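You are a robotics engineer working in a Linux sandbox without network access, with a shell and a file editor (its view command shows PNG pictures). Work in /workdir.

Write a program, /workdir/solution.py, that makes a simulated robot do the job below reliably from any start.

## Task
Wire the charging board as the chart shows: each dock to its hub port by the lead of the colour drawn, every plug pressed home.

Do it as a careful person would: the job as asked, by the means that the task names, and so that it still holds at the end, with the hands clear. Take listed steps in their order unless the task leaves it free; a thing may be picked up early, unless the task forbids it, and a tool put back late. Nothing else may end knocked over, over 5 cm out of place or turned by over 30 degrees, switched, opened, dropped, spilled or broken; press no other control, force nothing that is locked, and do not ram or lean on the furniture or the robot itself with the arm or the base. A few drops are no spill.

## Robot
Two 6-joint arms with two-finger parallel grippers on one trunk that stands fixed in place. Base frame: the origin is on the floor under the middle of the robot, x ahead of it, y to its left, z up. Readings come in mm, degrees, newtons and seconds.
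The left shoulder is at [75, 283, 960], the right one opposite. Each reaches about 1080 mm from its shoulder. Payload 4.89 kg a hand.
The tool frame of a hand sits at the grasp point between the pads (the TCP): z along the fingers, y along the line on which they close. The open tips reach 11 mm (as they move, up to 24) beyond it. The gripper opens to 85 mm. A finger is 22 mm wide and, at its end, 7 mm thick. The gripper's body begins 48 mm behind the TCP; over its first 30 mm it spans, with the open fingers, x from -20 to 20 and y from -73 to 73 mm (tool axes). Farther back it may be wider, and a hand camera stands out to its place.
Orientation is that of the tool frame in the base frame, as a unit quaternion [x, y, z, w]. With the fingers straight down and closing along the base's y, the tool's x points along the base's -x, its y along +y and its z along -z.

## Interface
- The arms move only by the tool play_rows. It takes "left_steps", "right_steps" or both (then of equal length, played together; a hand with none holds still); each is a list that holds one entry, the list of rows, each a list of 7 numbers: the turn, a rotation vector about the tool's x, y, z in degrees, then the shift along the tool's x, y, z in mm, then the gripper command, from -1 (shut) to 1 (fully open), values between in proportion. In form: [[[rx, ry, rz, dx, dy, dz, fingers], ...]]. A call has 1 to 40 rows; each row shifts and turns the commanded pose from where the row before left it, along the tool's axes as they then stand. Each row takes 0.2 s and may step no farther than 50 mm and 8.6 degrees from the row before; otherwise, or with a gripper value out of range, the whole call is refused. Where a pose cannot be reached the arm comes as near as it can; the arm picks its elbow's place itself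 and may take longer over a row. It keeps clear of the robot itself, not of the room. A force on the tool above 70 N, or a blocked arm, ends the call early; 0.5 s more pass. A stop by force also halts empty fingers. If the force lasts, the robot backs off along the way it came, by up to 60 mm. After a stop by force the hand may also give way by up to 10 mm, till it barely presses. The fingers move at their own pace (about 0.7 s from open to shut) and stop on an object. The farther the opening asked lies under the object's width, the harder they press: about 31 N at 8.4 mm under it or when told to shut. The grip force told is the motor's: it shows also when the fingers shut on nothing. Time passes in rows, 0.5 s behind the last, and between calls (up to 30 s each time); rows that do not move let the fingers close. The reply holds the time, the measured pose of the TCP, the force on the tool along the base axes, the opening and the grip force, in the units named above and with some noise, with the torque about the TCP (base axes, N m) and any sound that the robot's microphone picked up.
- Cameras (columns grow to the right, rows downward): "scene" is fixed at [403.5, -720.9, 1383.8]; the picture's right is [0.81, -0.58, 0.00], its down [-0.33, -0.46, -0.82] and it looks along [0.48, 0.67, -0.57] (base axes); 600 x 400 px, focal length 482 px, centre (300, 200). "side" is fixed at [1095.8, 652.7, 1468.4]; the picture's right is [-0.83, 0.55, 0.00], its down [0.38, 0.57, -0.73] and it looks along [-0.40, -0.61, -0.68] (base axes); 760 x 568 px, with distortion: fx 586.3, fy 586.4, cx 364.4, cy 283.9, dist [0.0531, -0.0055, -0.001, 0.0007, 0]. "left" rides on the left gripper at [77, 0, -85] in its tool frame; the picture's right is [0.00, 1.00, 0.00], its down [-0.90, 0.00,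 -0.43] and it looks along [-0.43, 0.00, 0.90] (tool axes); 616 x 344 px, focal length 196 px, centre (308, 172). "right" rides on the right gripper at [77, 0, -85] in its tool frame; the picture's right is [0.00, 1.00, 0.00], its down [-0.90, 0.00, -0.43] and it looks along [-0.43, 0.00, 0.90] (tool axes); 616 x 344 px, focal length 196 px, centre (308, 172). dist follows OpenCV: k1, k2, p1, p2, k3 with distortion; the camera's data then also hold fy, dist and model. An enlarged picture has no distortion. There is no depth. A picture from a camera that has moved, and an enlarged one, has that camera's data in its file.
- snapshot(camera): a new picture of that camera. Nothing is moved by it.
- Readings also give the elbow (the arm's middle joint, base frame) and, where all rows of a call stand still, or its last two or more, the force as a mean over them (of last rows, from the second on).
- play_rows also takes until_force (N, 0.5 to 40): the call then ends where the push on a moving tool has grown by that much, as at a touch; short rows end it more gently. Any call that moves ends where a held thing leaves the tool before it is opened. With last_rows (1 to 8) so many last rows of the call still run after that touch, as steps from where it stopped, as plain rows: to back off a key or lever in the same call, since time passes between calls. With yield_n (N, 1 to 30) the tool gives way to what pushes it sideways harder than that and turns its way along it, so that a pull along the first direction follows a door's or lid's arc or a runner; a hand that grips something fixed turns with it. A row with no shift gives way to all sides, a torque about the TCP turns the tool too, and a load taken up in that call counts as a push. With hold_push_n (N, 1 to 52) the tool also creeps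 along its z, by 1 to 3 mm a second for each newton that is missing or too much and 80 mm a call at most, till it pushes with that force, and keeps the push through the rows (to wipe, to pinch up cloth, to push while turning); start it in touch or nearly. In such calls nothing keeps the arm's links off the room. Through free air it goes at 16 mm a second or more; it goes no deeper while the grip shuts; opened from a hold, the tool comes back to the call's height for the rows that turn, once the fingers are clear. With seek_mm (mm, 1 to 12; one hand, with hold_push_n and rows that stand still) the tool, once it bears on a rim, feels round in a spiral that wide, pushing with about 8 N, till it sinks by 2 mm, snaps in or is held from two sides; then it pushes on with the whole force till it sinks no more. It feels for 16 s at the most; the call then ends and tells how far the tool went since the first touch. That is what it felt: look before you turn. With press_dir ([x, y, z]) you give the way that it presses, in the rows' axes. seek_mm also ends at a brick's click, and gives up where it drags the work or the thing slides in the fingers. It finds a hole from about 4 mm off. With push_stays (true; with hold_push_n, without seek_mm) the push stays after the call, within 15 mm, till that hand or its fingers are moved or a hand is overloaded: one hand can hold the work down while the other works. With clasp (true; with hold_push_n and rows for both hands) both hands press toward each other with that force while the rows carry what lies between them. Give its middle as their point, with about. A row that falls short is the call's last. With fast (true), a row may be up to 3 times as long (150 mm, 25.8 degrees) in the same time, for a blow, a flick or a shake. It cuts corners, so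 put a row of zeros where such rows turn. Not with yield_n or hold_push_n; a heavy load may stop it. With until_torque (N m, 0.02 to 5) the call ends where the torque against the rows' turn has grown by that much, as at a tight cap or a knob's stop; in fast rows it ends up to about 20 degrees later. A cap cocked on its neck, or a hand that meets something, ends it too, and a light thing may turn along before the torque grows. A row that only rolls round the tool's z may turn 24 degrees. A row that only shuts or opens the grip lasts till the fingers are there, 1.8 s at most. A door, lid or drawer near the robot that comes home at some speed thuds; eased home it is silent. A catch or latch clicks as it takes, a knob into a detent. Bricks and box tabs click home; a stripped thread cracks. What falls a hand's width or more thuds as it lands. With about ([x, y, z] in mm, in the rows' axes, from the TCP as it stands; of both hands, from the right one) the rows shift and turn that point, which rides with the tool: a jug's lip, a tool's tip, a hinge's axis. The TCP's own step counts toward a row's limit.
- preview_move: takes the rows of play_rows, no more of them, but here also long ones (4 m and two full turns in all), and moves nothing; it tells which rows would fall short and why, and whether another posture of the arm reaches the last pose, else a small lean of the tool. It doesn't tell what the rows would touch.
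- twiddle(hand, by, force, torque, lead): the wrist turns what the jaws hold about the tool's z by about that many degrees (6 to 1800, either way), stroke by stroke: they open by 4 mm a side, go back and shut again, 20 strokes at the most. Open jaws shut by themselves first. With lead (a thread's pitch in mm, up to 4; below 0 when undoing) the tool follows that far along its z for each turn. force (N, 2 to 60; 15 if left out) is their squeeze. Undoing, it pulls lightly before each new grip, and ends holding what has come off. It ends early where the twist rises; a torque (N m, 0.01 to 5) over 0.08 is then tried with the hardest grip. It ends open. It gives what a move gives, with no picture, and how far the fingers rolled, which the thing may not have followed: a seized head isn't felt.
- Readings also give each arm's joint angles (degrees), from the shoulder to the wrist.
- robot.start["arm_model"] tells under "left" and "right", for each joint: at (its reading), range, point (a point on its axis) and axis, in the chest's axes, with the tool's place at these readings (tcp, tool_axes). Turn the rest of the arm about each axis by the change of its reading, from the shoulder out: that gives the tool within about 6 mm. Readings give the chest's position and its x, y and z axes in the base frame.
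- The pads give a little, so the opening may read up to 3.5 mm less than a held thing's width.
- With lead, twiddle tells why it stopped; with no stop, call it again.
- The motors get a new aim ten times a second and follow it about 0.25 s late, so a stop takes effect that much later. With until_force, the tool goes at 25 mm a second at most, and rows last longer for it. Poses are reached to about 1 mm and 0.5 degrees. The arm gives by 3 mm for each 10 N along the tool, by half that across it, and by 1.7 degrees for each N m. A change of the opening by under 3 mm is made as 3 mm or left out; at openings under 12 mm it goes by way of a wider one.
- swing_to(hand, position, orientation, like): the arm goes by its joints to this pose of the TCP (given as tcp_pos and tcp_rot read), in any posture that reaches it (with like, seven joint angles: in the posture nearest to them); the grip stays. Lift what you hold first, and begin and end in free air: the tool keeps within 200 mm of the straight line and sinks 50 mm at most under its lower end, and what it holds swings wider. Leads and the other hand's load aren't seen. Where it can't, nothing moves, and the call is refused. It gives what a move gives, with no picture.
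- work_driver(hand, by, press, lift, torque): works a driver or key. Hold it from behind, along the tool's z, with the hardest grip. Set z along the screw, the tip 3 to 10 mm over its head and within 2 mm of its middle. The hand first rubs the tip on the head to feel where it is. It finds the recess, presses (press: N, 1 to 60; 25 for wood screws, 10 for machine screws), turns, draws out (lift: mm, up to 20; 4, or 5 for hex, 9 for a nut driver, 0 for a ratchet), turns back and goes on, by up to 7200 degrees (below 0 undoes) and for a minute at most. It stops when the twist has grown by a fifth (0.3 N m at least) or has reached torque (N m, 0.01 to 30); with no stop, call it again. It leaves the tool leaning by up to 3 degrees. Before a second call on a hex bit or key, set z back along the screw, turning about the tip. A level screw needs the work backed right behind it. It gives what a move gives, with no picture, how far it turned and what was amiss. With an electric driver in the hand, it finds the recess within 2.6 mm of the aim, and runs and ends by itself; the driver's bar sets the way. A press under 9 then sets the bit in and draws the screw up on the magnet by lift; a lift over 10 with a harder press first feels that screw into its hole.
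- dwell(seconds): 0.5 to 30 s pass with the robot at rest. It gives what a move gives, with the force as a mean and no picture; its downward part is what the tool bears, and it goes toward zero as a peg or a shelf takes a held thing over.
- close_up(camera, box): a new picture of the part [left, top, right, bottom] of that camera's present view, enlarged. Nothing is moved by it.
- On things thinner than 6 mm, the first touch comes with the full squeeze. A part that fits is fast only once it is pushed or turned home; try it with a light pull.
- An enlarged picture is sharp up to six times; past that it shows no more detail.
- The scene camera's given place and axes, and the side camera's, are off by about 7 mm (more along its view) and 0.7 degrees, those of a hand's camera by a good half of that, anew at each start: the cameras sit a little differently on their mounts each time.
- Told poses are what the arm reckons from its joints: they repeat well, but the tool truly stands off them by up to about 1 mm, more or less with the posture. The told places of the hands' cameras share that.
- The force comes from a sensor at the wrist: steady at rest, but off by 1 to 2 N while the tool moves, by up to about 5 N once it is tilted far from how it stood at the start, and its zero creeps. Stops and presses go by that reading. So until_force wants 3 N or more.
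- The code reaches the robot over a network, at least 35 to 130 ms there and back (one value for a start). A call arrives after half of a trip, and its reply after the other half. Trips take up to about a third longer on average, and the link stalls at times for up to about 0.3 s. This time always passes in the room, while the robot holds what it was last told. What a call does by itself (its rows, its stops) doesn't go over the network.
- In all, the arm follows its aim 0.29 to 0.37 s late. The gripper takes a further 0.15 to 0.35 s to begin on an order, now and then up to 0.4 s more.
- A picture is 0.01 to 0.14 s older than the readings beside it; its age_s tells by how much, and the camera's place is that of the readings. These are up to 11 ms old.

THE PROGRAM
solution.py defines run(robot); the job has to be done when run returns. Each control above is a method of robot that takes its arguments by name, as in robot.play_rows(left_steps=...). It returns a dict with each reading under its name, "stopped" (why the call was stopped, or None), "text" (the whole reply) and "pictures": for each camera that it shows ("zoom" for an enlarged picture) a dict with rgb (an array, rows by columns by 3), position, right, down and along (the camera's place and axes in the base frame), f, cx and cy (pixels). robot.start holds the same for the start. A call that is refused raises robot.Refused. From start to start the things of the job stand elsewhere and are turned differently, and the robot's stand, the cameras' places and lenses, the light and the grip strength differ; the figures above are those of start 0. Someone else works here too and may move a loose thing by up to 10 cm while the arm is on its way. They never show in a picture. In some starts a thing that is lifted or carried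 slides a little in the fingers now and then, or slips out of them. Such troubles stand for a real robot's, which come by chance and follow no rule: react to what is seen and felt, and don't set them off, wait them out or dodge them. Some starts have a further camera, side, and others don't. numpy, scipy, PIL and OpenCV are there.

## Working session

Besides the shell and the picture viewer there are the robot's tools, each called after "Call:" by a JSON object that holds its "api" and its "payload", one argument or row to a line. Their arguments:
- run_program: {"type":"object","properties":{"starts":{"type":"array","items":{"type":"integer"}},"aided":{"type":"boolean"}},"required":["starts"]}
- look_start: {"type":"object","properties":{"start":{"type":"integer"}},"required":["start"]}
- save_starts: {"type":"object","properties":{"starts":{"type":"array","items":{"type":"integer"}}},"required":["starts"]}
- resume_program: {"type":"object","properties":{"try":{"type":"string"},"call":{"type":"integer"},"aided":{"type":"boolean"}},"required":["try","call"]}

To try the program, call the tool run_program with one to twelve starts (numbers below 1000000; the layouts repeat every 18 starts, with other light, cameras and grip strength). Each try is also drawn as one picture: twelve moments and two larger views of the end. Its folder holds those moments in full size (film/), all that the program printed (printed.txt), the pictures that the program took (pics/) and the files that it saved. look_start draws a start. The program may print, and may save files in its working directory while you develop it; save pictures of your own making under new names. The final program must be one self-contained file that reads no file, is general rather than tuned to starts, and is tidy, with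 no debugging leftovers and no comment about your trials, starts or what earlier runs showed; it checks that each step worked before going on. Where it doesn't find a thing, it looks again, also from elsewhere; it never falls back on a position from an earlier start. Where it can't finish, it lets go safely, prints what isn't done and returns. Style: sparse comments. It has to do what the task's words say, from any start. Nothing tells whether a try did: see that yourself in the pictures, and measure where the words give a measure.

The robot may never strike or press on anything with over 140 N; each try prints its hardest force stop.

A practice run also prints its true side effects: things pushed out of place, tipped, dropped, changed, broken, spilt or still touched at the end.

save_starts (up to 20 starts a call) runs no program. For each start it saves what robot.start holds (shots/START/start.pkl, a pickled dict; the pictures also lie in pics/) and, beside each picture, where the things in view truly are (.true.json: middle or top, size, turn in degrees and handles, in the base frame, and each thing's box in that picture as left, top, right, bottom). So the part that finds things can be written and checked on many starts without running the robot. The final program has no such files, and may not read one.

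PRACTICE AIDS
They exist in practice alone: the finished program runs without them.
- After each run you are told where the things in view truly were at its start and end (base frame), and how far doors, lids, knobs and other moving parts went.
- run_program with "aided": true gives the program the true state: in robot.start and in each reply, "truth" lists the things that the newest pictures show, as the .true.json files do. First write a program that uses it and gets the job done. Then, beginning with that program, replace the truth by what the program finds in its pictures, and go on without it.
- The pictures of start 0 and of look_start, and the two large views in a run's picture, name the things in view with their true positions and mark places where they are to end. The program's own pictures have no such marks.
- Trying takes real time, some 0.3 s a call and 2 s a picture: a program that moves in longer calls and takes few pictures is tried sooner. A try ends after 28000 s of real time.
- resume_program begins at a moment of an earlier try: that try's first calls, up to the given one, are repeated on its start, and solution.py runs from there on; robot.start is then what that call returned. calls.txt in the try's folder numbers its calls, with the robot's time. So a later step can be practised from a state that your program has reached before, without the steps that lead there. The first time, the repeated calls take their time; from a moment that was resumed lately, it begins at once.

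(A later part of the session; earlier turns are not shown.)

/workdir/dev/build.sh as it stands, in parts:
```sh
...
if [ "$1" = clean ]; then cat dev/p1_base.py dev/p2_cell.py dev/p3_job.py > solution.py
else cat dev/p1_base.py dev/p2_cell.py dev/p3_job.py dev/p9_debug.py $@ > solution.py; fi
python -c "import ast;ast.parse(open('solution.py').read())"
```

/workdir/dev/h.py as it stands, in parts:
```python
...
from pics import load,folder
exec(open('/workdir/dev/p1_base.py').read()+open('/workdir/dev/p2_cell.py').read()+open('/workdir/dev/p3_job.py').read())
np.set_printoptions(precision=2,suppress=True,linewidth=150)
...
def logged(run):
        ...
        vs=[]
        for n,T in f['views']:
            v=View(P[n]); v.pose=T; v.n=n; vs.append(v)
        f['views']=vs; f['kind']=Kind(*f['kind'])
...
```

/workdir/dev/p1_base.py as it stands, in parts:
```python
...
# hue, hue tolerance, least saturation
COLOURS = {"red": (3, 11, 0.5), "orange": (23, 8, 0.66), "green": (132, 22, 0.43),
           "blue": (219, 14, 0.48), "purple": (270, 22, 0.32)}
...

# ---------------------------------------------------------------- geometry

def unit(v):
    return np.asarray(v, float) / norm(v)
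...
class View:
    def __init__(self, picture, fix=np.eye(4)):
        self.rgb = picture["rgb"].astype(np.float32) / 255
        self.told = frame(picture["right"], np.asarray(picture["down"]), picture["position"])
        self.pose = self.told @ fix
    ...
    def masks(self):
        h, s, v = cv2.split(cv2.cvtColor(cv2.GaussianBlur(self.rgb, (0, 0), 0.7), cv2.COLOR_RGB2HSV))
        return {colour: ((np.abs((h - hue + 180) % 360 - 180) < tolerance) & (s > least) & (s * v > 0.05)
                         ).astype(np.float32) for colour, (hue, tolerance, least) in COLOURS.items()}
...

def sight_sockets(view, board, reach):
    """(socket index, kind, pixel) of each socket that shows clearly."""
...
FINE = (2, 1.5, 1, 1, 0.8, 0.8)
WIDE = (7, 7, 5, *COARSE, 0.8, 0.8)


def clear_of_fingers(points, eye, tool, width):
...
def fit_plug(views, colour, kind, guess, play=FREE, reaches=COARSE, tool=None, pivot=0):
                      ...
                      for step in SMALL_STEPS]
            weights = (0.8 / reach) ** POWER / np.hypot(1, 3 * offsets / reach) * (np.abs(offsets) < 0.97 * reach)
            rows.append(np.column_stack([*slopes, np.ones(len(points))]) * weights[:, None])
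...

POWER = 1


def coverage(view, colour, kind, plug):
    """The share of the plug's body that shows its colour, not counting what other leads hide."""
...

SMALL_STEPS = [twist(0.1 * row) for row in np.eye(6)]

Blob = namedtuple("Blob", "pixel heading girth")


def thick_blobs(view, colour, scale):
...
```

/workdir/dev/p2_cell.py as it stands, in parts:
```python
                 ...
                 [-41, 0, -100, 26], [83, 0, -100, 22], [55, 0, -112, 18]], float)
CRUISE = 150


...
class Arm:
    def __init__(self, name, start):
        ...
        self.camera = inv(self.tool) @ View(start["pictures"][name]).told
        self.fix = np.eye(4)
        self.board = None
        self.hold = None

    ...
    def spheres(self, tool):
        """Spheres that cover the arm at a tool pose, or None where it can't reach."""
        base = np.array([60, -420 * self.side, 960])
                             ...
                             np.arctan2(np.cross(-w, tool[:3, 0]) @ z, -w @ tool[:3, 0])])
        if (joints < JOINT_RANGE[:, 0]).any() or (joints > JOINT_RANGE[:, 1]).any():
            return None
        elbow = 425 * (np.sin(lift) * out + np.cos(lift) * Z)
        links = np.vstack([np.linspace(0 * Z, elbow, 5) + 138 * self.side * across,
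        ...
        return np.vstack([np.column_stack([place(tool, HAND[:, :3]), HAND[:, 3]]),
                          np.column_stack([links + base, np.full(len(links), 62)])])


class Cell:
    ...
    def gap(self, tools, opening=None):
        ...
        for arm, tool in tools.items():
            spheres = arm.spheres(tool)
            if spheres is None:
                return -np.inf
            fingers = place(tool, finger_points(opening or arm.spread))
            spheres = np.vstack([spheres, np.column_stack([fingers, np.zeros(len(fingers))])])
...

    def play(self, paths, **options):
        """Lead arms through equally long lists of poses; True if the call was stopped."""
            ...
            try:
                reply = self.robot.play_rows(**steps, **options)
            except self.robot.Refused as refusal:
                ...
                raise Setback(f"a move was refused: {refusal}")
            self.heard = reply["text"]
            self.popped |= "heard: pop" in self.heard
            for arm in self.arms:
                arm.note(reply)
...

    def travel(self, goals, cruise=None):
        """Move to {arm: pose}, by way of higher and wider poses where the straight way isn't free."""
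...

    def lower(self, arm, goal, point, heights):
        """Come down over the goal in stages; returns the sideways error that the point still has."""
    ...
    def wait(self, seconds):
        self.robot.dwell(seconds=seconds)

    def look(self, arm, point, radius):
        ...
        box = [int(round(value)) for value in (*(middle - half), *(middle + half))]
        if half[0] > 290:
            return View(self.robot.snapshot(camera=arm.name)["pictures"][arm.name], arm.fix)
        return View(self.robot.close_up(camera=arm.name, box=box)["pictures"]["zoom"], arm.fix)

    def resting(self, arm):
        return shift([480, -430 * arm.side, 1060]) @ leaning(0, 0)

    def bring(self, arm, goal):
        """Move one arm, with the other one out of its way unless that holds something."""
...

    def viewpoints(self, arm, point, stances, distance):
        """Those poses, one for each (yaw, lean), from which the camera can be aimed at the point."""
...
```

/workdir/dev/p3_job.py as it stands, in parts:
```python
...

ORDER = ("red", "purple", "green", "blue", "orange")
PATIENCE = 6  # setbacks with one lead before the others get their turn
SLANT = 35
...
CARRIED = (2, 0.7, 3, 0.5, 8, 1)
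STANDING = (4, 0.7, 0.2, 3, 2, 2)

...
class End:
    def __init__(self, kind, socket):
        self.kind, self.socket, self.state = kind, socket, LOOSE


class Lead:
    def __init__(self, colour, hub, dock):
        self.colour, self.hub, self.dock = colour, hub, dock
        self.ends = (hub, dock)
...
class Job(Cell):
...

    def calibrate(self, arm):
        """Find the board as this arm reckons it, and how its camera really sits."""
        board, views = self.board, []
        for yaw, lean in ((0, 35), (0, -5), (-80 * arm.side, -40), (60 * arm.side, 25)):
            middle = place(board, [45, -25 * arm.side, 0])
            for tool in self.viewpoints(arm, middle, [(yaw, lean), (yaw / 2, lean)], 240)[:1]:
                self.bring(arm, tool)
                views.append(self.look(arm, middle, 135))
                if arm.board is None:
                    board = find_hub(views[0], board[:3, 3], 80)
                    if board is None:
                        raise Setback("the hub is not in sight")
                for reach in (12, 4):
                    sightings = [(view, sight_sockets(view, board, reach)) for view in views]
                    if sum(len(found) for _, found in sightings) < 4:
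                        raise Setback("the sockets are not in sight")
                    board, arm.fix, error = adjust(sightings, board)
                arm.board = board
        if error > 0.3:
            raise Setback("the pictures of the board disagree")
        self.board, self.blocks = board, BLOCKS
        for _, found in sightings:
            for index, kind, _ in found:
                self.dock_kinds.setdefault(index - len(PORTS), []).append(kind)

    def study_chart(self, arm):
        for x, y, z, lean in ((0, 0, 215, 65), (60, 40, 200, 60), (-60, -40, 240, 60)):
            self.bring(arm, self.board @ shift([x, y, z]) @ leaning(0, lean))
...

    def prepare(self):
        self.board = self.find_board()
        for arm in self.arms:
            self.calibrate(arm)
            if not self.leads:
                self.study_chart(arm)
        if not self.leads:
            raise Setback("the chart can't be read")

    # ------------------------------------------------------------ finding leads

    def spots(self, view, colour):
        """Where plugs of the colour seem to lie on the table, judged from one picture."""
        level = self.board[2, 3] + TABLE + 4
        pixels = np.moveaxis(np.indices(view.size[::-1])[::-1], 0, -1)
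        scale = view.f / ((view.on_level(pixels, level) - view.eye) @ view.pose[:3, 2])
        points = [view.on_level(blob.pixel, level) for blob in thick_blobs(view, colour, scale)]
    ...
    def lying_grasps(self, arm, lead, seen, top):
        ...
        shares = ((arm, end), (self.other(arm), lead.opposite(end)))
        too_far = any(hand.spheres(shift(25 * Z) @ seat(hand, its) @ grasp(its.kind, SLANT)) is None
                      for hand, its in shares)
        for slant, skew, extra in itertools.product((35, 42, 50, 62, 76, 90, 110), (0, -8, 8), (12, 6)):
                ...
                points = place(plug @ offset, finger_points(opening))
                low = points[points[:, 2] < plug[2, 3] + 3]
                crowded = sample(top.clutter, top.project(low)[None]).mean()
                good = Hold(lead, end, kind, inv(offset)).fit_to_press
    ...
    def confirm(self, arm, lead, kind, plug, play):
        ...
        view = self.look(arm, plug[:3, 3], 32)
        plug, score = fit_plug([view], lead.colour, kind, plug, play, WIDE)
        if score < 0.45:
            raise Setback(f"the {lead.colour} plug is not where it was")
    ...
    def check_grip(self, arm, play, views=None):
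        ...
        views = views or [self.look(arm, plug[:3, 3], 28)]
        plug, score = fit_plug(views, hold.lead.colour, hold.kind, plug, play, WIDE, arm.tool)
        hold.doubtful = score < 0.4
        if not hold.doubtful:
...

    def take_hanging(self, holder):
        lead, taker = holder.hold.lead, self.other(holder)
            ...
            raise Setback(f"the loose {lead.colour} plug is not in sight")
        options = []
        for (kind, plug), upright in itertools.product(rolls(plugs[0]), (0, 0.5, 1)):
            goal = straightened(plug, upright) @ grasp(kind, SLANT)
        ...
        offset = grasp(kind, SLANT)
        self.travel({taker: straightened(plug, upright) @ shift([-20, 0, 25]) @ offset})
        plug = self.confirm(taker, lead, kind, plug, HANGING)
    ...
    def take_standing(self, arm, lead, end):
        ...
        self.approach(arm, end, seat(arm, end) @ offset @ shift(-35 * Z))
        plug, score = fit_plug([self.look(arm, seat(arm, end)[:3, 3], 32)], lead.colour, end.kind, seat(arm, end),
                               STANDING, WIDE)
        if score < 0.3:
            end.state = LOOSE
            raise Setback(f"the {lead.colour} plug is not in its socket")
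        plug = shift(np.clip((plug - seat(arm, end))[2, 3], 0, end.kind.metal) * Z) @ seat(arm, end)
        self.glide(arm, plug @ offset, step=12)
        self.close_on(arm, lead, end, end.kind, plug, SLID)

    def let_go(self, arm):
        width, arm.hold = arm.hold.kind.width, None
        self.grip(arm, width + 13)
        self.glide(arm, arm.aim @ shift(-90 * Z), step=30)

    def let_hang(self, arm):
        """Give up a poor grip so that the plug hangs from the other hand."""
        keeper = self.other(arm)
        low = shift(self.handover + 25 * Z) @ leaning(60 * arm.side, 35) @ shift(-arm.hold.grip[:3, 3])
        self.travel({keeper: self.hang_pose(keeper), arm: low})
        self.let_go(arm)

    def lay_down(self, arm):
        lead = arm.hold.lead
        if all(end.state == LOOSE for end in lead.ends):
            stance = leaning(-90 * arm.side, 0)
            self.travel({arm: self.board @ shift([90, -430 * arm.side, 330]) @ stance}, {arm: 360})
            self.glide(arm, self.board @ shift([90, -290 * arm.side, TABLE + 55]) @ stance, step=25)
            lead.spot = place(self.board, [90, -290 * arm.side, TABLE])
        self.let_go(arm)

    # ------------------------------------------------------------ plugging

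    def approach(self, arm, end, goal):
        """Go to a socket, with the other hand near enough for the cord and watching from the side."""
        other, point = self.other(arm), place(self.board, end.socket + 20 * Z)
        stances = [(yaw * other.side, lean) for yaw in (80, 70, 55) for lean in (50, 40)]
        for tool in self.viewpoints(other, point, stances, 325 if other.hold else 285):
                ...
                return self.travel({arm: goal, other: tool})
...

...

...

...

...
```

View /workdir/v/m.png

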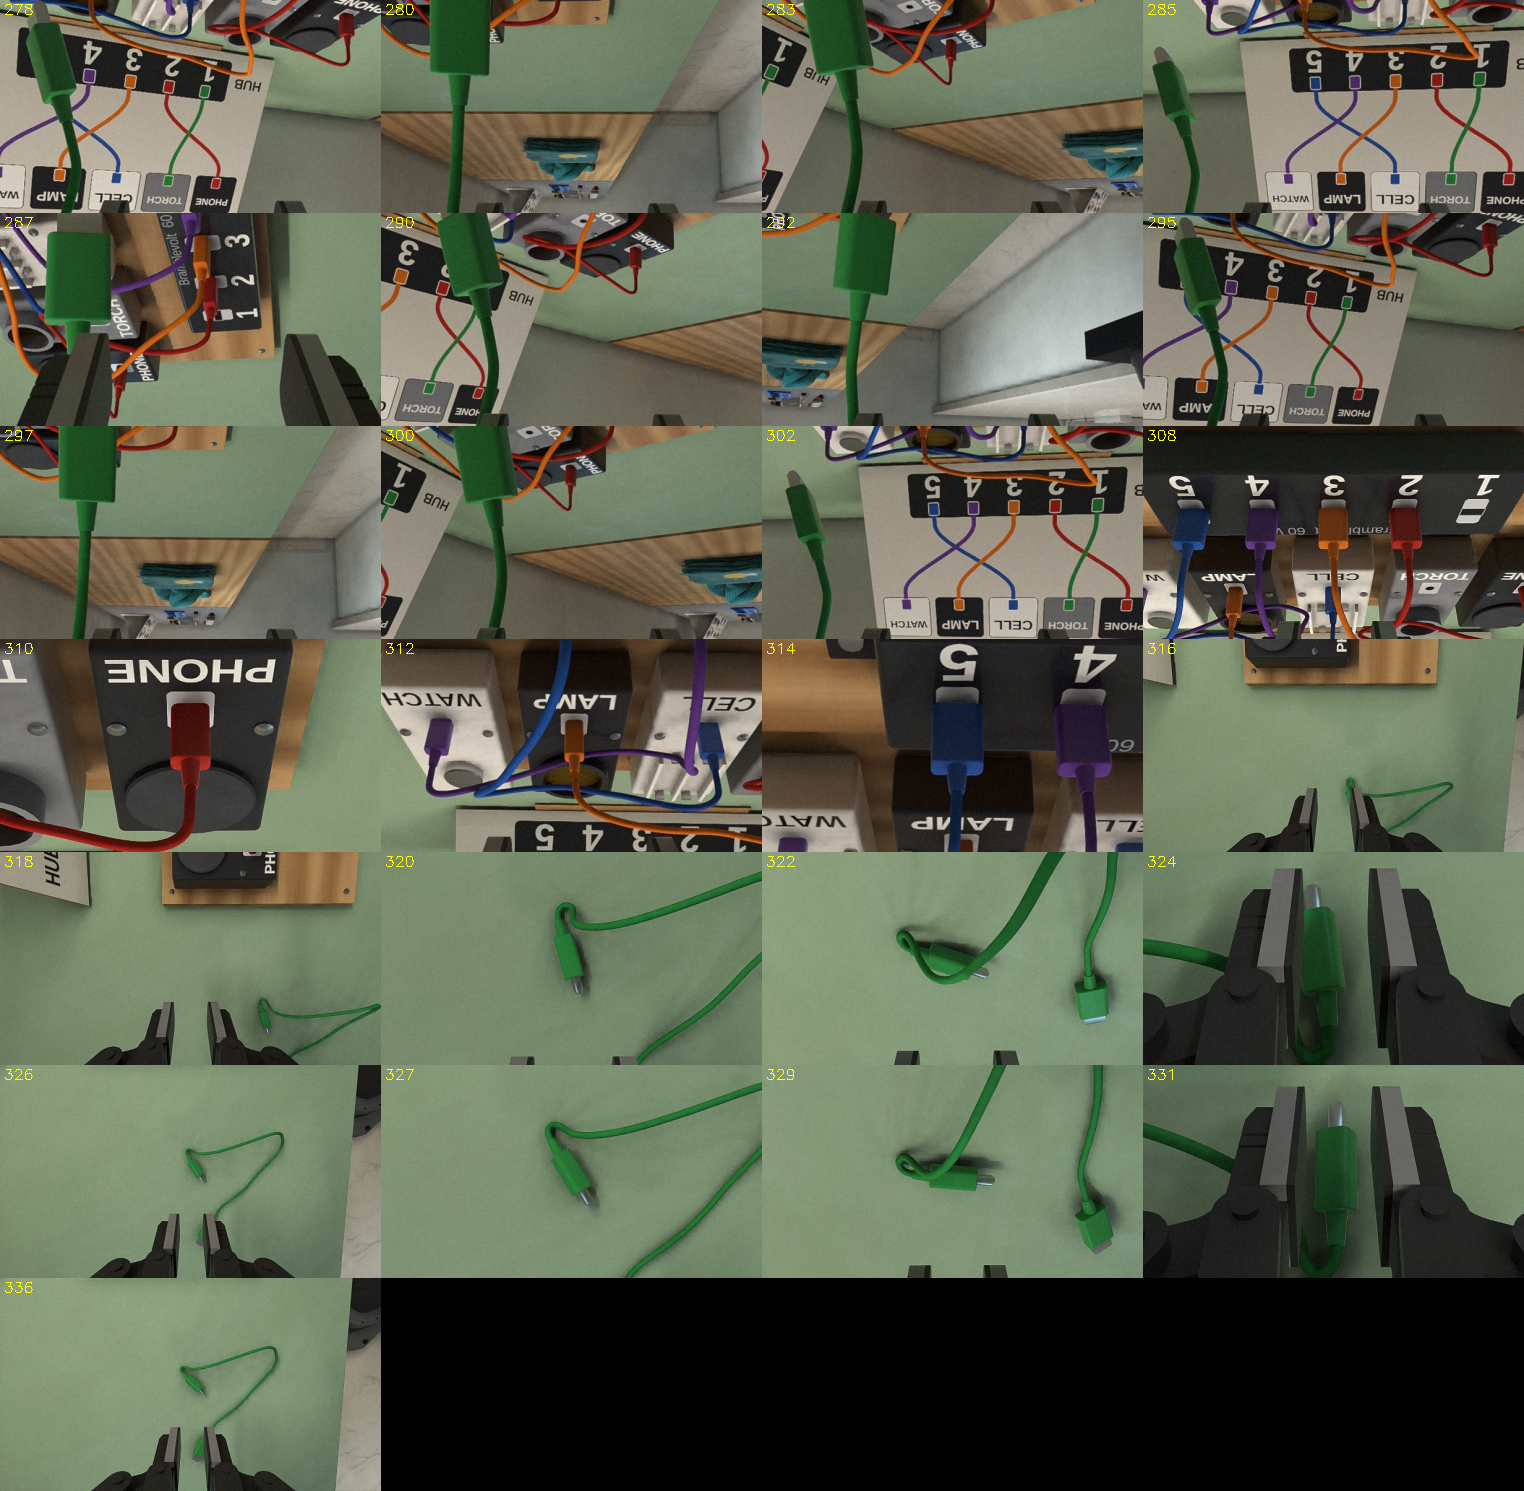

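```bash
cd /workdir && cp dev/p1_base.py dev/old_p1.txt && cp dev/p2_cell.py dev/old_p2.txt && cp dev/p3_job.py dev/old_p3.txt && python - <<'E'
def sub(s,a,b,cnt=1):
    assert s.count(a)>=1,a
    assert cnt!=1 or s.count(a)==1,a
    return s.replace(a,b)
def between(s,a,b,new):
    i=s.index(a); j=s.index(b,i); return s[:i]+new+s[j:]

s=open('dev/p1_base.py').read()
s=between(s,'COLOURS =','PORTS =','''COLOURS = {"red": (2, 12, 0.5), "orange": (23, 8, 0.66), "green": (119, 37, 0.43),
           "blue": (220, 16, 0.45), "purple": (289, 43, 0.31)}

''')
s=sub(s,'(s * v > 0.05)','(s * v > 0.035)')
s=sub(s,'''    def __init__(self, picture, fix=np.eye(4)):
        self.rgb = picture["rgb"].astype(np.float32) / 255
''','''    def __init__(self, picture, fix=np.eye(4), gains=1):
        self.rgb = picture["rgb"] * np.float32(gains) / np.float32(255)
''')
s=sub(s,'(0.8 / reach) ** POWER /','(0.8 / reach) /')
s=sub(s,'''POWER = 1


def coverage''','''def refit(views, colour, kind, guess, play, tool=None, pivot=0):
    """Fit near the guess, or farther off where that explains clearly more."""
    near = fit_plug(views, colour, kind, guess, play, WIDE, tool, pivot)
    if near[1] > 0.7:
        return near
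    far = fit_plug(views, colour, kind, guess, 4 * np.array(play), WIDE, tool, pivot)
    return far if far[1] > near[1] + 0.15 else near


def coverage''')
s=sub(s,'''

SMALL_STEPS = [twist(0.1 * row) for row in np.eye(6)]

Blob''','''

Blob''')
s=sub(s,'''WIDE = (7, 7, 5, *COARSE, 0.8, 0.8)
''','''WIDE = (7, 7, 5, *COARSE, 0.8, 0.8)
SMALL_STEPS = [twist(0.1 * row) for row in np.eye(6)]
''')
s=sub(s,'''def sight_sockets(''','''def white_balance(view, board):
    """Colour gains that make the faces of the hub ports white."""
    faces = np.vstack([view.flat(view.rgb, board @ shift(port), (12, 7), 1).reshape(-1, 3) for port in PORTS])
    white = np.median(faces[faces.mean(1) >= np.percentile(faces.mean(1), 75)], axis=0)
    return np.clip(white.mean() / white * [1.015, 1, 0.98], 0.88, 1.12)


def sight_sockets(''')
open('dev/p1_base.py','w').write(s)

s=open('dev/p2_cell.py').read()
s=sub(s,'CRUISE = 150\n','''# heights of travel over the hub: a hand tied to a lead, an empty hand, a hand with a lead hanging from it
LOW, CLEAR, HIGH = 150, 215, 360
SLACK = 255  # how far apart the two ends of a cord may safely be
''')
s=sub(s,'''        self.fix = np.eye(4)
''','''        self.fix = np.eye(4)
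        self.gains = 1
''')
s=sub(s,'''"""Spheres that cover the arm at a tool pose, or None where it can't reach."""''','''"""Spheres that cover the arm at a tool pose, and by how much that pose passes a joint's range."""''')
s=sub(s,'''        if (joints < JOINT_RANGE[:, 0]).any() or (joints > JOINT_RANGE[:, 1]).any():
            return None
''','''        excess = max((JOINT_RANGE[:, 0] - joints).max(), (joints - JOINT_RANGE[:, 1]).max())
''')
s=sub(s,'''np.column_stack([links + base, np.full(len(links), 62)])])
''','''np.column_stack([links + base, np.full(len(links), 62)])]), excess

    def reaches(self, tool):
        return self.spheres(tool)[1] <= 0
''')
s=sub(s,'''            spheres = arm.spheres(tool)
            if spheres is None:
                return -np.inf
''','''            spheres, excess = arm.spheres(tool)
            if excess > 0:
                gaps.append(-10 - excess)
''')
s=sub(s,'''    def play(self, paths''','''    def span(self, tools):
        """How far apart the ends of the cord in hand are; 0 if one of them is loose."""
        ends = [place(tool @ arm.hold.grip, -21 * X) for arm, tool in tools.items() if arm.hold]
        if len(ends) == 1:
            lead = next(arm.hold.lead for arm in self.arms if arm.hold)
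            ends += [place(self.board, end.socket + 33 * Z) for end in lead.ends if end.state != LOOSE]
        return norm(ends[0] - ends[-1]) if ends else 0

    def listen(self, reply):
        self.heard = reply["text"]
        self.popped |= any("heard" in line and "pop" in line for line in self.heard.splitlines())
        return reply

    def play(self, paths''')
s=sub(s,'reply = self.robot.play_rows(**steps, **options)','reply = self.listen(self.robot.play_rows(**steps, **options))')
s=sub(s,'''            self.heard = reply["text"]
            self.popped |= "heard: pop" in self.heard
''','')
s=between(s,'    def travel(','    def lower(','''    def raised(self, arm, tool, goal, level, lift):
        """The pose from which a hand sets out for, or comes down on, one end of its way."""
        ends = place(inv(self.board), [arm.aim[:3, 3], goal[:3, 3]])
        if level is None and norm(ends[0, :2] - ends[1, :2]) < 25:
            level = -np.inf
        elif level is None:
            over_board = ends[:, 1].min() < 240 and ends[:, 1].max() > -240
            level = 60 if not over_board else LOW if arm.hold else CLEAR
        rise = max(self.board[2, 3] + level - tool[2, 3], 0) + lift
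        for inward in range(0, int(0.8 * rise) + 1, 20):
            if arm.reaches(shift([30 - inward, 0, rise]) @ tool):
                break
        return shift([-inward, 0, rise]) @ tool

    def route(self, goals, levels):
        """Free paths to {arm: pose}, by way of higher and wider poses if need be."""
        now = {arm: arm.aim for arm in self.arms}
        first, last = self.gap(now), self.gap({**now, **goals})
        needed = max(min(first, last, 12) - 1, -8)
        longest = max(self.span(now), self.span({**now, **goals}), SLACK) + 5
        for lift, inward, apart in DETOURS:
            stations = [{arm: self.raised(arm, tools[arm], goal, levels.get(arm), lift) for arm, goal in goals.items()}
                        for tools in (now, goals)]
            if inward or apart:
                stations.insert(1, {arm: shift([-inward, -arm.side * apart, 0])
                                    @ track([stations[0][arm], stations[1][arm]], [2])[0] for arm in goals})
            paths = self.paths(distinct(stations + [goals], now), ease=5 if any(arm.hold for arm in goals) else 1)
            rows = [{**now, **dict(zip(paths, tools))} for tools in zip(*paths.values())]
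            if all(self.span(row) < longest and self.gap(row) > min(needed, first - 1 + 2 * i)
                   for i, row in enumerate(rows)):
                return paths
        raise NoWay("no free way for the arms")

    def travel(self, goals, levels=None):
        """Move to {arm: pose}; back to where it began if something holds an arm up."""
        start = {arm: arm.aim for arm in goals}
        paths = self.route(goals, levels or {})
        guard = {"until_force": 15} if all(arm.hold for arm in self.arms) else {}
        if self.play(paths, **guard):
            rows = [dict(zip(paths, tools)) for tools in zip(*paths.values())]
            reached = np.argmin([sum(norm((tool - arm.tool)[:3, 3]) for arm, tool in row.items()) for row in rows])
            self.play(self.paths(rows[:reached][::-1] + [start]))
            raise Setback("the arm was stopped")

''')
s=sub(s,'        self.robot.dwell(seconds=seconds)','        self.listen(self.robot.dwell(seconds=seconds))')
s=between(s,'        if half[0] > 290:','    def resting','''        if half[0] > 290:
            picture = self.listen(self.robot.snapshot(camera=arm.name))["pictures"][arm.name]
        else:
            picture = self.listen(self.robot.close_up(camera=arm.name, box=box))["pictures"]["zoom"]
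        return View(picture, arm.fix, arm.gains)

''')
s=between(s,'    def bring(','    def viewpoints','''    def travel_apart(self, goals, levels=None):
        """Move two arms together, or else one after the other."""
        try:
            self.travel(goals, levels)
        except NoWay:
            first, second = goals
            if not np.allclose(goals[first], self.resting(first)) and not first.hold:
                self.travel({first: self.resting(first)})
            self.travel({second: goals[second]}, levels)
            self.travel({first: goals[first]}, levels)

    def bring(self, arm, goal, level=None):
        """Move one arm, with the other one out of its way unless that holds something."""
        other = self.other(arm)
        if other.hold or np.allclose(other.aim, self.resting(other), atol=5):
            return self.travel({arm: goal}, {arm: level})
        self.travel_apart({other: self.resting(other), arm: goal}, {arm: level})

''')
s=between(s,'    def travel_apart(','    def bring(','''    def travel_both(self, first, second, levels=None):
        """Move two arms to their (arm, pose) together, or else with the second one waiting aside."""
        try:
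            self.travel(dict([first, second]), levels)
        except NoWay:
            if not second[0].hold:
                self.travel({second[0]: self.resting(second[0])})
            self.travel(dict([first]), levels)
            self.travel(dict([second]), levels)

''')
s=sub(s,'self.travel_apart({other: self.resting(other), arm: goal}, {arm: level})','self.travel_both((arm, goal), (other, self.resting(other)), {arm: level})')
open('dev/p2_cell.py','w').write(s)

s=open('dev/p1_base.py').read()
s=sub(s,'''

# ---------------------------------------------------------------- geometry''','''

class NoWay(Setback):
    """No free path was found; nothing has moved."""


# ---------------------------------------------------------------- geometry''')
open('dev/p1_base.py','w').write(s)

s=open('dev/p3_job.py').read()
s=sub(s,'ORDER = ("red", "purple", "green", "blue", "orange")\n','')
s=sub(s,'STANDING = (4, 0.7, 0.2, 3, 2, 2)','STANDING = (4, 0.7, 0.2, 3, 3, 4)')
s=sub(s,'''        self.kind, self.socket, self.state = kind, socket, LOOSE
''','''        self.kind, self.socket, self.state = kind, socket, LOOSE
        self.allowance = 1.5  # how proud a plug that is home may look

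    def judge(self, proud):
        self.state = HOME if proud < self.allowance else STARTED if proud < self.kind.metal - 2.5 else LOOSE
''')
s=between(s,'    def calibrate(','    def study_chart','''    def calibrate(self, arm):
        """Find the board as this arm reckons it, and how its camera really sits."""
        board, views, sightings, error = self.board, [], [], np.inf
        for yaw, lean in ((0, 35), (0, -5), (-80 * arm.side, -40), (60 * arm.side, 25)):
            middle = place(board, [45, -25 * arm.side, 0])
            for tool in self.viewpoints(arm, middle, [(yaw, lean), (yaw / 2, lean)], 240)[:1]:
                self.bring(arm, tool)
                views.append(self.look(arm, middle, 135))
                if not sightings:
                    rough = find_hub(views[-1], board[:3, 3], 80)
                    if rough is None:
                        continue
                    board, arm.gains = rough, arm.gains * white_balance(views[-1], rough)
                for reach in (12, 4):
                    seen = [(view, sight_sockets(view, board, reach)) for view in views]
                    if sum(len(found) for _, found in seen) >= 4:
                        sightings = seen
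                        board, arm.fix, error = adjust(sightings, board)
        if error > 0.3 or sum(len(found) >= 3 for _, found in sightings) < 2:
            raise Setback("the sockets don't show clearly")
        arm.board = self.board = board
        self.blocks = BLOCKS
        for _, found in sightings:
            for index, kind, _ in found:
                self.dock_kinds.setdefault(index - len(PORTS), []).append(kind)

''')
s=between(s,'    def prepare(','    # ------------------------------------------------------------ finding leads','''    def prepare(self):
        self.board = self.find_board()
        for arm in self.arms * 3:
            try:
                if arm.board is None:
                    self.calibrate(arm)
                if not self.leads:
                    self.study_chart(arm)
            except Setback as setback:
                print(setback)
        if any(arm.board is None for arm in self.arms):
            raise Setback("the board can't be measured")
        if not self.leads:
            raise Setback("the chart can't be read")

''')
s=sub(s,'''        too_far = any(hand.spheres(shift(25 * Z) @ seat(hand, its) @ grasp(its.kind, SLANT)) is None
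                      for hand, its in shares)''','''        too_far = not all(hand.reaches(shift(25 * Z) @ seat(hand, its) @ grasp(its.kind, SLANT)) for hand, its in shares)''')
s=sub(s,'''                low = points[points[:, 2] < plug[2, 3] + 3]
''','''                low = points[points[:, 2] < max(plug[2, 3], points[:, 2].min()) + 3]
''')
s=sub(s,'''        plug, score = fit_plug([view], lead.colour, kind, plug, play, WIDE)
        if score < 0.45:''','''        plug, score = refit([view], lead.colour, kind, plug, play)
        if score < 0.45:''')
s=sub(s,'''        plug, score = fit_plug(views, hold.lead.colour, hold.kind, plug, play, WIDE, arm.tool)
        hold.doubtful = score < 0.4''','''        plug, score = refit(views, hold.lead.colour, hold.kind, plug, play, arm.tool)
        hold.doubtful = score < 0.35''')
s=between(s,'    def take_hanging(','        options = []\n        for (kind, plug), upright','''    def sight_hanging(self, holder, near, distance, radius):
        """Hold the lead up and look at its loose plug from two sides."""
        lead, taker = holder.hold.lead, self.other(holder)
        views = []
        for yaw in ((43, 110), (20, 87), (60, -7))[lead.setbacks % 3]:
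            tools = self.viewpoints(taker, near, [(yaw * taker.side, lean) for lean in (54, 44, 34)], distance)
            if not tools:
                raise Setback(f"can't look at the loose {lead.colour} plug")
            if views:
                self.travel({taker: tools[0]}, {taker: LOW})
            else:
                self.travel_both((holder, self.hang_pose(holder)), (taker, tools[0]), {holder: HIGH})
                self.wait(8)
            views.append(self.look(taker, near, radius))
        plugs = find_plugs(views, lead.colour, [lead.opposite(holder.hold.end).kind], near, 1.5 * radius)
        if not plugs:
            raise Setback(f"the loose {lead.colour} plug is not in sight")
        return plugs[0]

    def take_hanging(self, holder):
        lead, taker = holder.hold.lead, self.other(holder)
        end, near = lead.opposite(holder.hold.end), self.handover
        lead.spot = near - (145 - TABLE) * Z
        taker.spread = end.kind.width + 26
        if lead.setbacks:  # a cord with a kink may hang well to one side
            near = self.sight_hanging(holder, near, 300, 100).pose[:3, 3]
        seen = self.sight_hanging(holder, near, 200, 50)
''')
s=sub(s,'itertools.product(rolls(plugs[0]), (0, 0.5, 1))','itertools.product(rolls(seen), (0, 0.5, 1))')
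s=sub(s,'self.travel({taker: straightened(plug, upright) @ shift([-20, 0, 25]) @ offset})','self.travel({taker: straightened(plug, upright) @ shift([-20, 0, 25]) @ offset}, {taker: LOW})')
s=between(s,'        plug, score = fit_plug([self.look(arm, seat(arm, end)[:3, 3], 32)]','    def let_go(','''        proud = self.proudness(self.look(arm, seat(arm, end)[:3, 3], 32), arm, lead, end) or 0
        if proud > end.kind.metal:
            end.state = LOOSE
            raise Setback(f"the {lead.colour} plug is not in its socket")
        plug = shift(max(proud, 0) * Z) @ seat(arm, end)
        self.glide(arm, plug @ offset, step=12)
        try:
            self.close_on(arm, lead, end, end.kind, plug, SLID)
        except Setback:
            end.state = STARTED if lead.setbacks % 2 else LOOSE
            raise

''')
s=sub(s,'''        try:
            self.close_on(arm, lead, end, end.kind, plug, SLID)
        except Setback:
            end.state = STARTED if lead.setbacks % 2 else LOOSE
            raise
''','''        self.close_on(arm, lead, end, end.kind, plug, SLID)
''')
s=between(s,'    def let_hang(','    # ------------------------------------------------------------ plugging','''    def let_hang(self, arm):
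        """Give up a grip so that the plug hangs from the other hand."""
        def station(hand, outward, up, yaw, lean, roll):
            return (shift(self.handover + [0, -outward * hand.side, up])
                    @ leaning(yaw * hand.side, lean, roll * hand.side) @ shift(-hand.hold.grip[:3, 3]))

        keeper = self.other(arm)
        if arm.aim[2, 3] > keeper.aim[2, 3] + 100:
            # the hands pass side by side, or the cord would catch on the rising one
            for hand in (arm, keeper):
                self.travel({hand: station(hand, 100, 170, -15, -10, 25)})
        self.travel({keeper: self.hang_pose(keeper), arm: station(arm, 0, 25, 60, 35, 0)})
        self.let_go(arm)

    def lay_down(self, arm):
        lead = arm.hold.lead
        if all(end.state == LOOSE for end in lead.ends):
            stance = leaning(-90 * arm.side, 0)
            self.bring(arm, self.board @ shift([90, -430 * arm.side, 330]) @ stance, HIGH)
            self.glide(arm, self.board @ shift([90, -290 * arm.side, TABLE + 55]) @ stance, step=25)
            lead.spot = place(self.board, [90, -290 * arm.side, TABLE])
        self.let_go(arm)

''')
s=between(s,'        stances = [(yaw * other.side, lean) for yaw in (80, 70, 55)','    def sight_in','''        yaws = (68, 58, 80) if end.kind == HUB_PLUG else (80, 70, 55)
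        if not other.hold:
            other.spread = 15
        for tool in self.viewpoints(other, point, [(yaw * other.side, lean) for yaw in yaws for lean in (50, 40)], 325):
            if self.gap({arm: goal, other: tool}) > min(self.gap({arm: goal}), 15) - 1:
                return self.travel_both((arm, goal), (other, tool))
        raise Setback("no room for both hands")

''')
s=between(s,'            view = self.look(arm, seat(arm, hold.end)[:3, 3], 30)','    def free_arm','''            proud = self.proudness(self.look(arm, seat(arm, hold.end)[:3, 3], 30), arm, hold.lead, hold.end)
            if proud is not None:
                hold.end.judge(proud)
        return hold.end.state != LOOSE

    @staticmethod
    def proudness(view, arm, lead, end):
        """How far the plug stands out of its socket: endless if that is empty, None if neither shows."""
        home, front = seat(arm, end), end.kind.length / 2
        plug, score = refit([view], lead.colour, end.kind, home, STANDING, arm.tool if arm.hold else None, front)
        if score > 0.35 and coverage(view, lead.colour, end.kind, plug) > 0.7:
            return front - place(inv(home) @ plug, front * X)[0]
        return np.inf if find_socket(view, arm.board, end.socket, end.kind, 3)[1] > 0.85 else None

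''')
s=sub(s,'''            raise Setback(f"the {lead.colour} plug is not home")
''','''            raise Setback(f"the {lead.colour} plug is not home")
        end.allowance = 2.8
''')
s=sub(s,'''        end.state = LOOSE
        self.glide(arm, shift(18 * Z) @ arm.aim, step=5)
''','''        end.state = LOOSE
        lead.setbacks += 1
        self.glide(arm, shift(18 * Z) @ arm.aim, step=5)
''')
s=between(s,'    def empty_hands(','    def wire_all','''    def empty_hands(self):
        for arm in sorted(self.arms, key=lambda arm: arm.aim[2, 3]):
            try:
                if arm.hold and self.other(arm).hold:
                    self.let_hang(arm)
                elif arm.hold:
                    self.lay_down(arm)
            except Setback:
                arm.hold = None
                self.grip(arm, 40)

    def inspect(self):
        """Look at every plug that should be home, from elsewhere if it doesn't show."""
        unsure = [(lead, end) for lead in self.leads for end in lead.ends if end.state != LOOSE]
        for stance in ((0, 35), (30, 30), (-30, 30), (0, 15)):
            waiting = sorted(unsure, key=lambda pair: (-pair[1].socket[1] // 90, pair[1].socket[0]))
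            while waiting:
                first = waiting[0][1].socket
                group = [(lead, end) for lead, end in waiting
                         if end.socket[0] == first[0] and norm(end.socket - first) < 100]
                waiting = [pair for pair in waiting if pair not in group]
                point = place(self.board, np.mean([end.socket for _, end in group], axis=0) + 15 * Z)
                arm = self.nearer(point)
                arm.spread = 15
                for tool in self.viewpoints(arm, point, [stance], 330):
                    self.bring(arm, tool)
                    view = self.look(arm, point, 50)
                    for lead, end in group:
                        proud = self.proudness(view, arm, lead, end)
                        if proud is not None:
                            end.judge(proud)
                            unsure.remove((lead, end))
        for _, end in unsure:
            end.state = STARTED

''')
s=between(s,'    def wire_all(','    def finish','''    def wire_all(self):
        """Leads that lie on top go first, then those whose cords will stand lowest."""
        for _ in range(14):
            waiting = {lead.colour: lead for lead in self.leads if not lead.done}
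            if not waiting:
                return
            self.wire(min(waiting.values(), key=lambda lead: (
                lead.setbacks // PATIENCE, len(lead.under & waiting.keys()), -norm(lead.hub.socket - lead.dock.socket))))
            if self.popped or all(lead.done for lead in self.leads):
                self.popped = False
                self.inspect()

''')
open('dev/p3_job.py','w').write(s)

s=open('dev/p9_debug.py').read()
s=between(s,'_fit = fit_plug',"wrap(Job, 'check_grip'",'''_fit = refit
def refit(views, colour, kind, guess, play, tool=None, pivot=0):
    r = _fit(views, colour, kind, guess, play, tool, pivot)
    say('  fit', len(views), colour, kind.width, 'moved', six(inv(guess) @ r[0]), 'score %.2f cov %.2f' % (r[1], coverage(views[0], colour, kind, r[0])), *([mid(kind, r[0]), 'tilt %.1f' % np.degrees(np.arccos(-r[0][2, 0])), truths(colour)] if len(views) > 1 else []))
    LOG['fits'].append(dict(n=SPY.n, views=[(v.n, v.pose) for v in views], gains=[v.gains for v in views], colour=colour, kind=tuple(kind), guess=guess, play=play, pivot=pivot, reaches=WIDE, tool=tool, out=r))
    return r
_pr = Job.proudness
def _proud(view, arm, lead, end):
    r = _pr(view, arm, lead, end); say('  proud', lead.colour, end.socket, r and round(float(r), 2)); return r
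Job.proudness = staticmethod(_proud)
''')
s=sub(s,"_vinit(s, *a); s.n = SPY.n","_vinit(s, *a); s.n = SPY.n; s.gains = a[2] if len(a) > 2 else 1")
s=sub(s,"six(arm.board), six(arm.fix))","six(arm.board), six(arm.fix), arm.gains)")
s=sub(s,"    say('!! setback', *a); _init(s, *a)\n    LOG['n'] = LOG.get('n', 0) + 1","    say('!! setback', *a); _init(s, *a)\n    LOG['n'] = LOG.get('n', 0) + 1")
s=sub(s,'MAXSET = 10','MAXSET = 14')
open('dev/p9_debug.py','w').write(s)
s=open('dev/h.py').read()
s=sub(s,"for n,T in f['views']:\n            v=View(P[n]);","for (n,T),g in zip(f['views'],f.get('gains',[1,1])):\n            v=View(P[n],np.eye(4),g);")
open('dev/h.py','w').write(s)
E
dev/build.sh; cat > dev/t25.py <<'E'
exec(open('/workdir/dev/h.py').read())
import collections
res=collections.defaultdict(list)
class A: pass
for run in ['15','17_1','17_2','17_3','17_4']:
    for f in logged(run):
        st=f['play'][:3]==(4,.7,.2)
        play=STANDING if st else f['play']
        front=f['kind'].length/2
        p,s=refit(f['views'],f['colour'],f['kind'],f['guess'],play,f['tool'],front*st)
        c=coverage(f['views'][0],f['colour'],f['kind'],p)
        d=norm(place(p,[20,0,0])-place(f['out'][0],[20,0,0]))
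        res[f['play'],len(f['views'])].append([f['out'][1],s,d,c])
        extra=''
        if st:
            proud=front-place(inv(f['guess'])@p,front*X)[0]
            extra='proud %.2f old %.2f tilt %s'%(proud,(f['out'][0]-f['guess'])[2,3],rotvec(f['guess'],p))
            if c>.7: res['proud',0].append([proud,(f['out'][0]-f['guess'])[2,3]])
            else:
                b=f['guess']@inv(shift(front*Z)@frame(-Z,-Y)); extra+=' socket %.2f'%find_socket(f['views'][0],b,np.zeros(3),f['kind'],3)[1]
        if d>0.8 or c<0.75 or s<0.5: print(run,f['n'],f['colour'],f['play'],len(f['views']),'old %.2f new %.2f d %.2f cov %.2f'%(f['out'][1],s,d,c),extra)
for k,v in res.items():
    v=np.array(v); print(k,len(v),v.mean(0),'min',v.min(0),'max',v.max(0))
E
python dev/t25.py
```

```text
15 98 purple (2, 0.7, 3, 0.5, 8, 1) 2 old 0.00 new 0.92 d 1.61 cov 0.97 
15 139 green (2, 0.7, 3, 0.5, 8, 1) 2 old 0.00 new 0.74 d 1.53 cov 0.99 
15 180 blue (2, 0.7, 3, 0.5, 8, 1) 2 old 0.00 new 0.75 d 1.45 cov 0.90 
15 211 orange (2, 0.7, 3, 0.5, 8, 1) 2 old 0.36 new 0.37 d 0.03 cov 0.70 
15 211 orange (1, 0.3, 1.5, 0.5, 5, 0.7) 1 old 0.42 new 0.96 d 0.74 cov 0.71 
15 221 orange (2, 0.7, 3, 0.5, 8, 1) 2 old 0.00 new 0.76 d 1.99 cov 0.98 
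15 233 blue (4, 0.7, 0.2, 3, 2, 2) 1 old 0.24 new 0.22 d 0.53 cov 0.32 proud -0.02 old -0.53 tilt [ 0.04 -0.44 -1.67] socket 0.80
15 237 blue (4, 0.7, 0.2, 3, 2, 2) 1 old 0.21 new 0.37 d 4.25 cov 0.39 proud -4.08 old 0.20 tilt [-0.61  0.03 -6.36] socket 0.50
15 239 blue (4, 0.7, 0.2, 3, 2, 2) 1 old 0.25 new 0.22 d 0.00 cov 0.00 proud 0.00 old 0.00 tilt [0. 0. 0.] socket 0.99
15 241 blue (4, 0.7, 0.2, 3, 2, 2) 1 old 0.25 new 0.25 d 0.00 cov 0.00 proud 0.00 old 0.00 tilt [0. 0. 0.] socket 0.98
15 243 blue (4, 0.7, 0.2, 3, 2, 2) 1 old 0.25 new 0.20 d 0.00 cov 0.00 proud 0.00 old 0.00 tilt [0. 0. 0.] socket 0.98
15 260 blue (0.15, 0.3, 3, 0.5, 4, 0.7) 1 old 0.37 new 0.91 d 0.83 cov 0.98 
15 277 blue (2, 0.7, 3, 0.5, 8, 1) 2 old 0.33 new 0.00 d 0.42 cov 0.98 
15 299 blue (4, 0.7, 0.2, 3, 2, 2) 1 old 0.25 new 0.25 d 0.00 cov 0.00 proud 0.00 old 0.00 tilt [-0.  0.  0.] socket 0.99
15 303 blue (4, 0.7, 0.2, 3, 2, 2) 1 old 0.25 new 0.25 d 0.00 cov 0.00 proud 0.00 old 0.00 tilt [0. 0. 0.] socket 0.98
15 305 blue (4, 0.7, 0.2, 3, 2, 2) 1 old 0.25 new 0.23 d 0.00 cov 0.00 proud 0.00 old 0.00 tilt [0. 0. 0.] socket 0.98
15 307 blue (4, 0.7, 0.2, 3, 2, 2) 1 old 0.25 new 0.25 d 0.00 cov 0.00 proud -0.00 old 0.00 tilt [0. 0. 0.] socket 0.98
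15 309 blue (4, 0.7, 0.2, 3, 2, 2) 1 old 0.22 new 0.21 d 0.31 cov 0.27 proud 0.85 old 1.16 tilt [-0.01 -0.05 -0.93] socket 0.98
15 323 blue (0.3, 4, 4, 6, 3, 4) 1 old 0.25 new 0.25 d 0.00 cov 0.00 
15 337 blue (2, 0.7, 3, 0.5, 8, 1) 2 old 0.24 new 0.00 d 1.34 cov 0.95 
15 337 blue (1, 0.3, 1.5, 0.5, 5, 0.7) 1 old 0.34 new 0.94 d 1.31 cov 0.95 
15 355 blue (2, 0.7, 3, 0.5, 8, 1) 2 old 0.32 new 0.00 d 0.45 cov 0.95 
15 375 green (4, 0.7, 0.2, 3, 2, 2) 1 old 0.47 new 0.48 d 0.09 cov 1.00 proud 0.25 old 0.27 tilt [0.24 0.01 0.8 ]
15 377 blue (4, 0.7, 0.2, 3, 2, 2) 1 old 0.25 new 0.25 d 0.00 cov 0.00 proud 0.00 old 0.00 tilt [0. 0. 0.] socket 0.99
15 381 blue (4, 0.7, 0.2, 3, 2, 2) 1 old 0.25 new 0.25 d 0.00 cov 0.00 proud 0.00 old 0.00 tilt [0. 0. 0.] socket 0.98
15 383 blue (4, 0.7, 0.2, 3, 2, 2) 1 old 0.26 new 0.25 d 0.13 cov 0.06 proud 0.07 old 0.18 tilt [-0.01  0.08 -0.06] socket 0.53
15 385 blue (4, 0.7, 0.2, 3, 2, 2) 1 old 0.25 new 0.25 d 0.00 cov 0.00 proud 0.00 old 0.00 tilt [0. 0. 0.] socket 0.98
15 387 blue (4, 0.7, 0.2, 3, 2, 2) 1 old 0.25 new 0.20 d 0.00 cov 0.00 proud 0.00 old 0.00 tilt [0. 0. 0.] socket 0.99
15 408 blue (2, 0.7, 3, 0.5, 8, 1) 2 old 0.34 new 0.26 d 1.62 cov 0.81 
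15 428 green (4, 0.7, 0.2, 3, 2, 2) 1 old 0.46 new 0.48 d 0.21 cov 1.00 proud 0.49 old 0.53 tilt [ 0.22 -0.01 -0.73]
17_1 204 orange (0.3, 4, 4, 6, 3, 4) 1 old 0.53 new 0.97 d 11.79 cov 1.00 
17_1 207 orange (0.15, 0.3, 3, 0.5, 4, 0.7) 1 old 0.17 new 0.16 d 0.00 cov 0.76 
17_1 244 green (4, 0.7, 0.2, 3, 2, 2) 1 old 0.32 new 0.37 d 0.60 cov 1.00 proud 1.02 old 1.07 tilt [ 0.13  0.07 -2.51]
17_2 43 red (0.15, 0.3, 3, 0.5, 4, 0.7) 1 old 0.38 new 0.97 d 1.12 cov 1.00 
17_2 128 green (2, 0.3, 0.15, 0.5, 2, 0.7) 1 old 0.59 new 0.95 d 0.86 cov 1.00 
17_2 242 green (4, 0.7, 0.2, 3, 2, 2) 1 old 0.25 new 0.25 d 0.00 cov 0.00 proud 0.00 old 0.00 tilt [0. 0. 0.] socket 0.95
17_2 250 green (4, 0.7, 0.2, 3, 2, 2) 1 old 0.25 new 0.25 d 0.00 cov 0.00 proud 0.00 old 0.00 tilt [0. 0. 0.] socket 0.95
17_2 252 green (4, 0.7, 0.2, 3, 2, 2) 1 old 0.57 new 0.96 d 0.84 cov 1.00 proud 1.00 old 1.08 tilt [-0.29  0.46  4.13]
17_2 254 green (4, 0.7, 0.2, 3, 2, 2) 1 old 0.25 new 0.25 d 0.00 cov 0.00 proud 0.00 old 0.00 tilt [0. 0. 0.] socket 0.94
17_2 256 green (4, 0.7, 0.2, 3, 2, 2) 1 old 0.25 new 0.25 d 0.00 cov 0.00 proud 0.00 old 0.00 tilt [0. 0. 0.] socket 0.94
17_2 258 green (4, 0.7, 0.2, 3, 2, 2) 1 old 0.25 new 0.25 d 0.00 cov 0.00 proud 0.00 old 0.00 tilt [0. 0. 0.] socket 0.94
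17_2 287 green (0.3, 4, 4, 6, 3, 4) 1 old 0.22 new 0.22 d 0.00 cov 0.00 
17_2 324 green (2, 2, 0.3, 1, 1, 5) 1 old 0.41 new 0.62 d 2.56 cov 0.98 
17_2 359 green (2, 0.7, 3, 0.5, 8, 1) 2 old 0.52 new 0.74 d 1.09 cov 0.93 
17_2 369 green (2, 0.7, 3, 0.5, 8, 1) 2 old 0.55 new 0.46 d 0.11 cov 1.00 
17_3 129 green (2, 0.7, 3, 0.5, 8, 1) 2 old 0.45 new 0.44 d 0.04 cov 1.00 
17_3 139 green (2, 0.7, 3, 0.5, 8, 1) 2 old 0.48 new 0.77 d 1.68 cov 0.99 
17_3 170 blue (2, 0.7, 3, 0.5, 8, 1) 2 old 0.37 new 0.78 d 1.50 cov 1.00 
17_3 170 blue (1, 0.3, 1.5, 0.5, 5, 0.7) 1 old 0.35 new 0.79 d 2.78 cov 1.00 
17_3 188 blue (2, 0.7, 3, 0.5, 8, 1) 2 old 0.46 new 0.85 d 1.36 cov 1.00 
17_3 215 orange (2, 0.3, 0.15, 0.5, 2, 0.7) 1 old 0.54 new 0.75 d 1.41 cov 0.99 
17_3 238 orange (0.15, 0.3, 3, 0.5, 4, 0.7) 1 old 0.48 new 0.99 d 1.16 cov 1.00 
17_3 242 orange (2, 0.7, 3, 0.5, 8, 1) 2 old 0.00 new 0.00 d 0.00 cov 1.00 
17_3 260 green (4, 0.7, 0.2, 3, 2, 2) 1 old 0.37 new 0.61 d 1.16 cov 1.00 proud 2.23 old 2.22 tilt [-0.1  -0.03  5.21]
17_3 268 green (4, 0.7, 0.2, 3, 2, 2) 1 old 0.45 new 0.78 d 1.05 cov 1.00 proud 2.59 old 2.78 tilt [-0.21 -0.6   5.43]
17_3 270 green (4, 0.7, 0.2, 3, 2, 2) 1 old 0.14 new 0.89 d 1.29 cov 1.00 proud 2.28 old 2.22 tilt [-0.06 -2.49  8.88]
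17_3 272 green (4, 0.7, 0.2, 3, 2, 2) 1 old 0.27 new 0.75 d 1.27 cov 1.00 proud 2.79 old 2.69 tilt [-0.97 -2.23  7.2 ]
17_3 274 green (4, 0.7, 0.2, 3, 2, 2) 1 old 0.21 new 0.93 d 1.34 cov 1.00 proud 1.97 old 1.85 tilt [-0.75 -0.03  7.95]
17_3 279 green (1, 0.3, 1.5, 0.5, 5, 0.7) 1 old 0.49 new 0.94 d 1.29 cov 0.99 
17_3 281 green (4, 0.3, 1.5, 0.5, 5, 0.7) 1 old 0.39 new 0.86 d 1.29 cov 0.96 
17_3 296 green (0.15, 0.3, 3, 0.5, 4, 0.7) 1 old 0.47 new 0.98 d 5.84 cov 1.00 
17_3 319 green (2, 0.3, 0.15, 0.5, 2, 0.7) 1 old 0.21 new 0.61 d 5.06 cov 1.00 
17_4 125 green (0.15, 0.3, 3, 0.5, 4, 0.7) 1 old 0.66 new 0.90 d 1.37 cov 0.98 
17_4 129 green (2, 0.7, 3, 0.5, 8, 1) 2 old 0.56 new 0.46 d 0.33 cov 0.98 
17_4 211 orange (2, 0.7, 3, 0.5, 8, 1) 2 old 0.40 new 0.40 d 0.00 cov 0.98 
((2, 2, 0.3, 1, 1, 5), 1) 29 [0.88 0.89 0.1  1.  ] min [0.41 0.62 0.   0.98] max [0.98 0.98 2.56 1.  ]
((2, 0.3, 0.15, 0.5, 2, 0.7), 1) 27 [0.68 0.81 0.41 1.  ] min [0.21 0.61 0.   0.97] max [0.93 0.99 5.06 1.  ]
((0.3, 4, 4, 6, 3, 4), 1) 38 [0.89 0.9  0.34 0.94] min [0.22 0.22 0.   0.  ] max [ 1.    1.   11.79  1.  ]
((0.15, 0.3, 3, 0.5, 4, 0.7), 1) 36 [0.71 0.86 0.45 0.98] min [0.17 0.16 0.   0.76] max [0.98 0.99 5.84 1.  ]
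((2, 0.7, 3, 0.5, 8, 1), 2) 60 [0.62 0.71 0.36 0.98] min [0.  0.  0.  0.7] max [0.93 0.95 1.99 1.  ]
((1, 0.3, 1.5, 0.5, 5, 0.7), 1) 18 [0.63 0.81 0.44 0.95] min [0.34 0.68 0.   0.71] max [0.97 0.96 2.78 1.  ]
((4, 0.7, 0.2, 3, 2, 2), 1) 136 [0.69 0.71 0.19 0.86] min [0.14 0.2  0.   0.  ] max [0.97 0.99 4.25 1.  ]
('proud', 0) 116 [0.3  0.33] min [-0.87 -0.75] max [2.79 2.78]
((4, 0.3, 1.5, 0.5, 5, 0.7), 1) 5 [0.66 0.75 0.32 0.98] min [0.39 0.66 0.03 0.96] max [0.8  0.86 1.29 1.  ]
```

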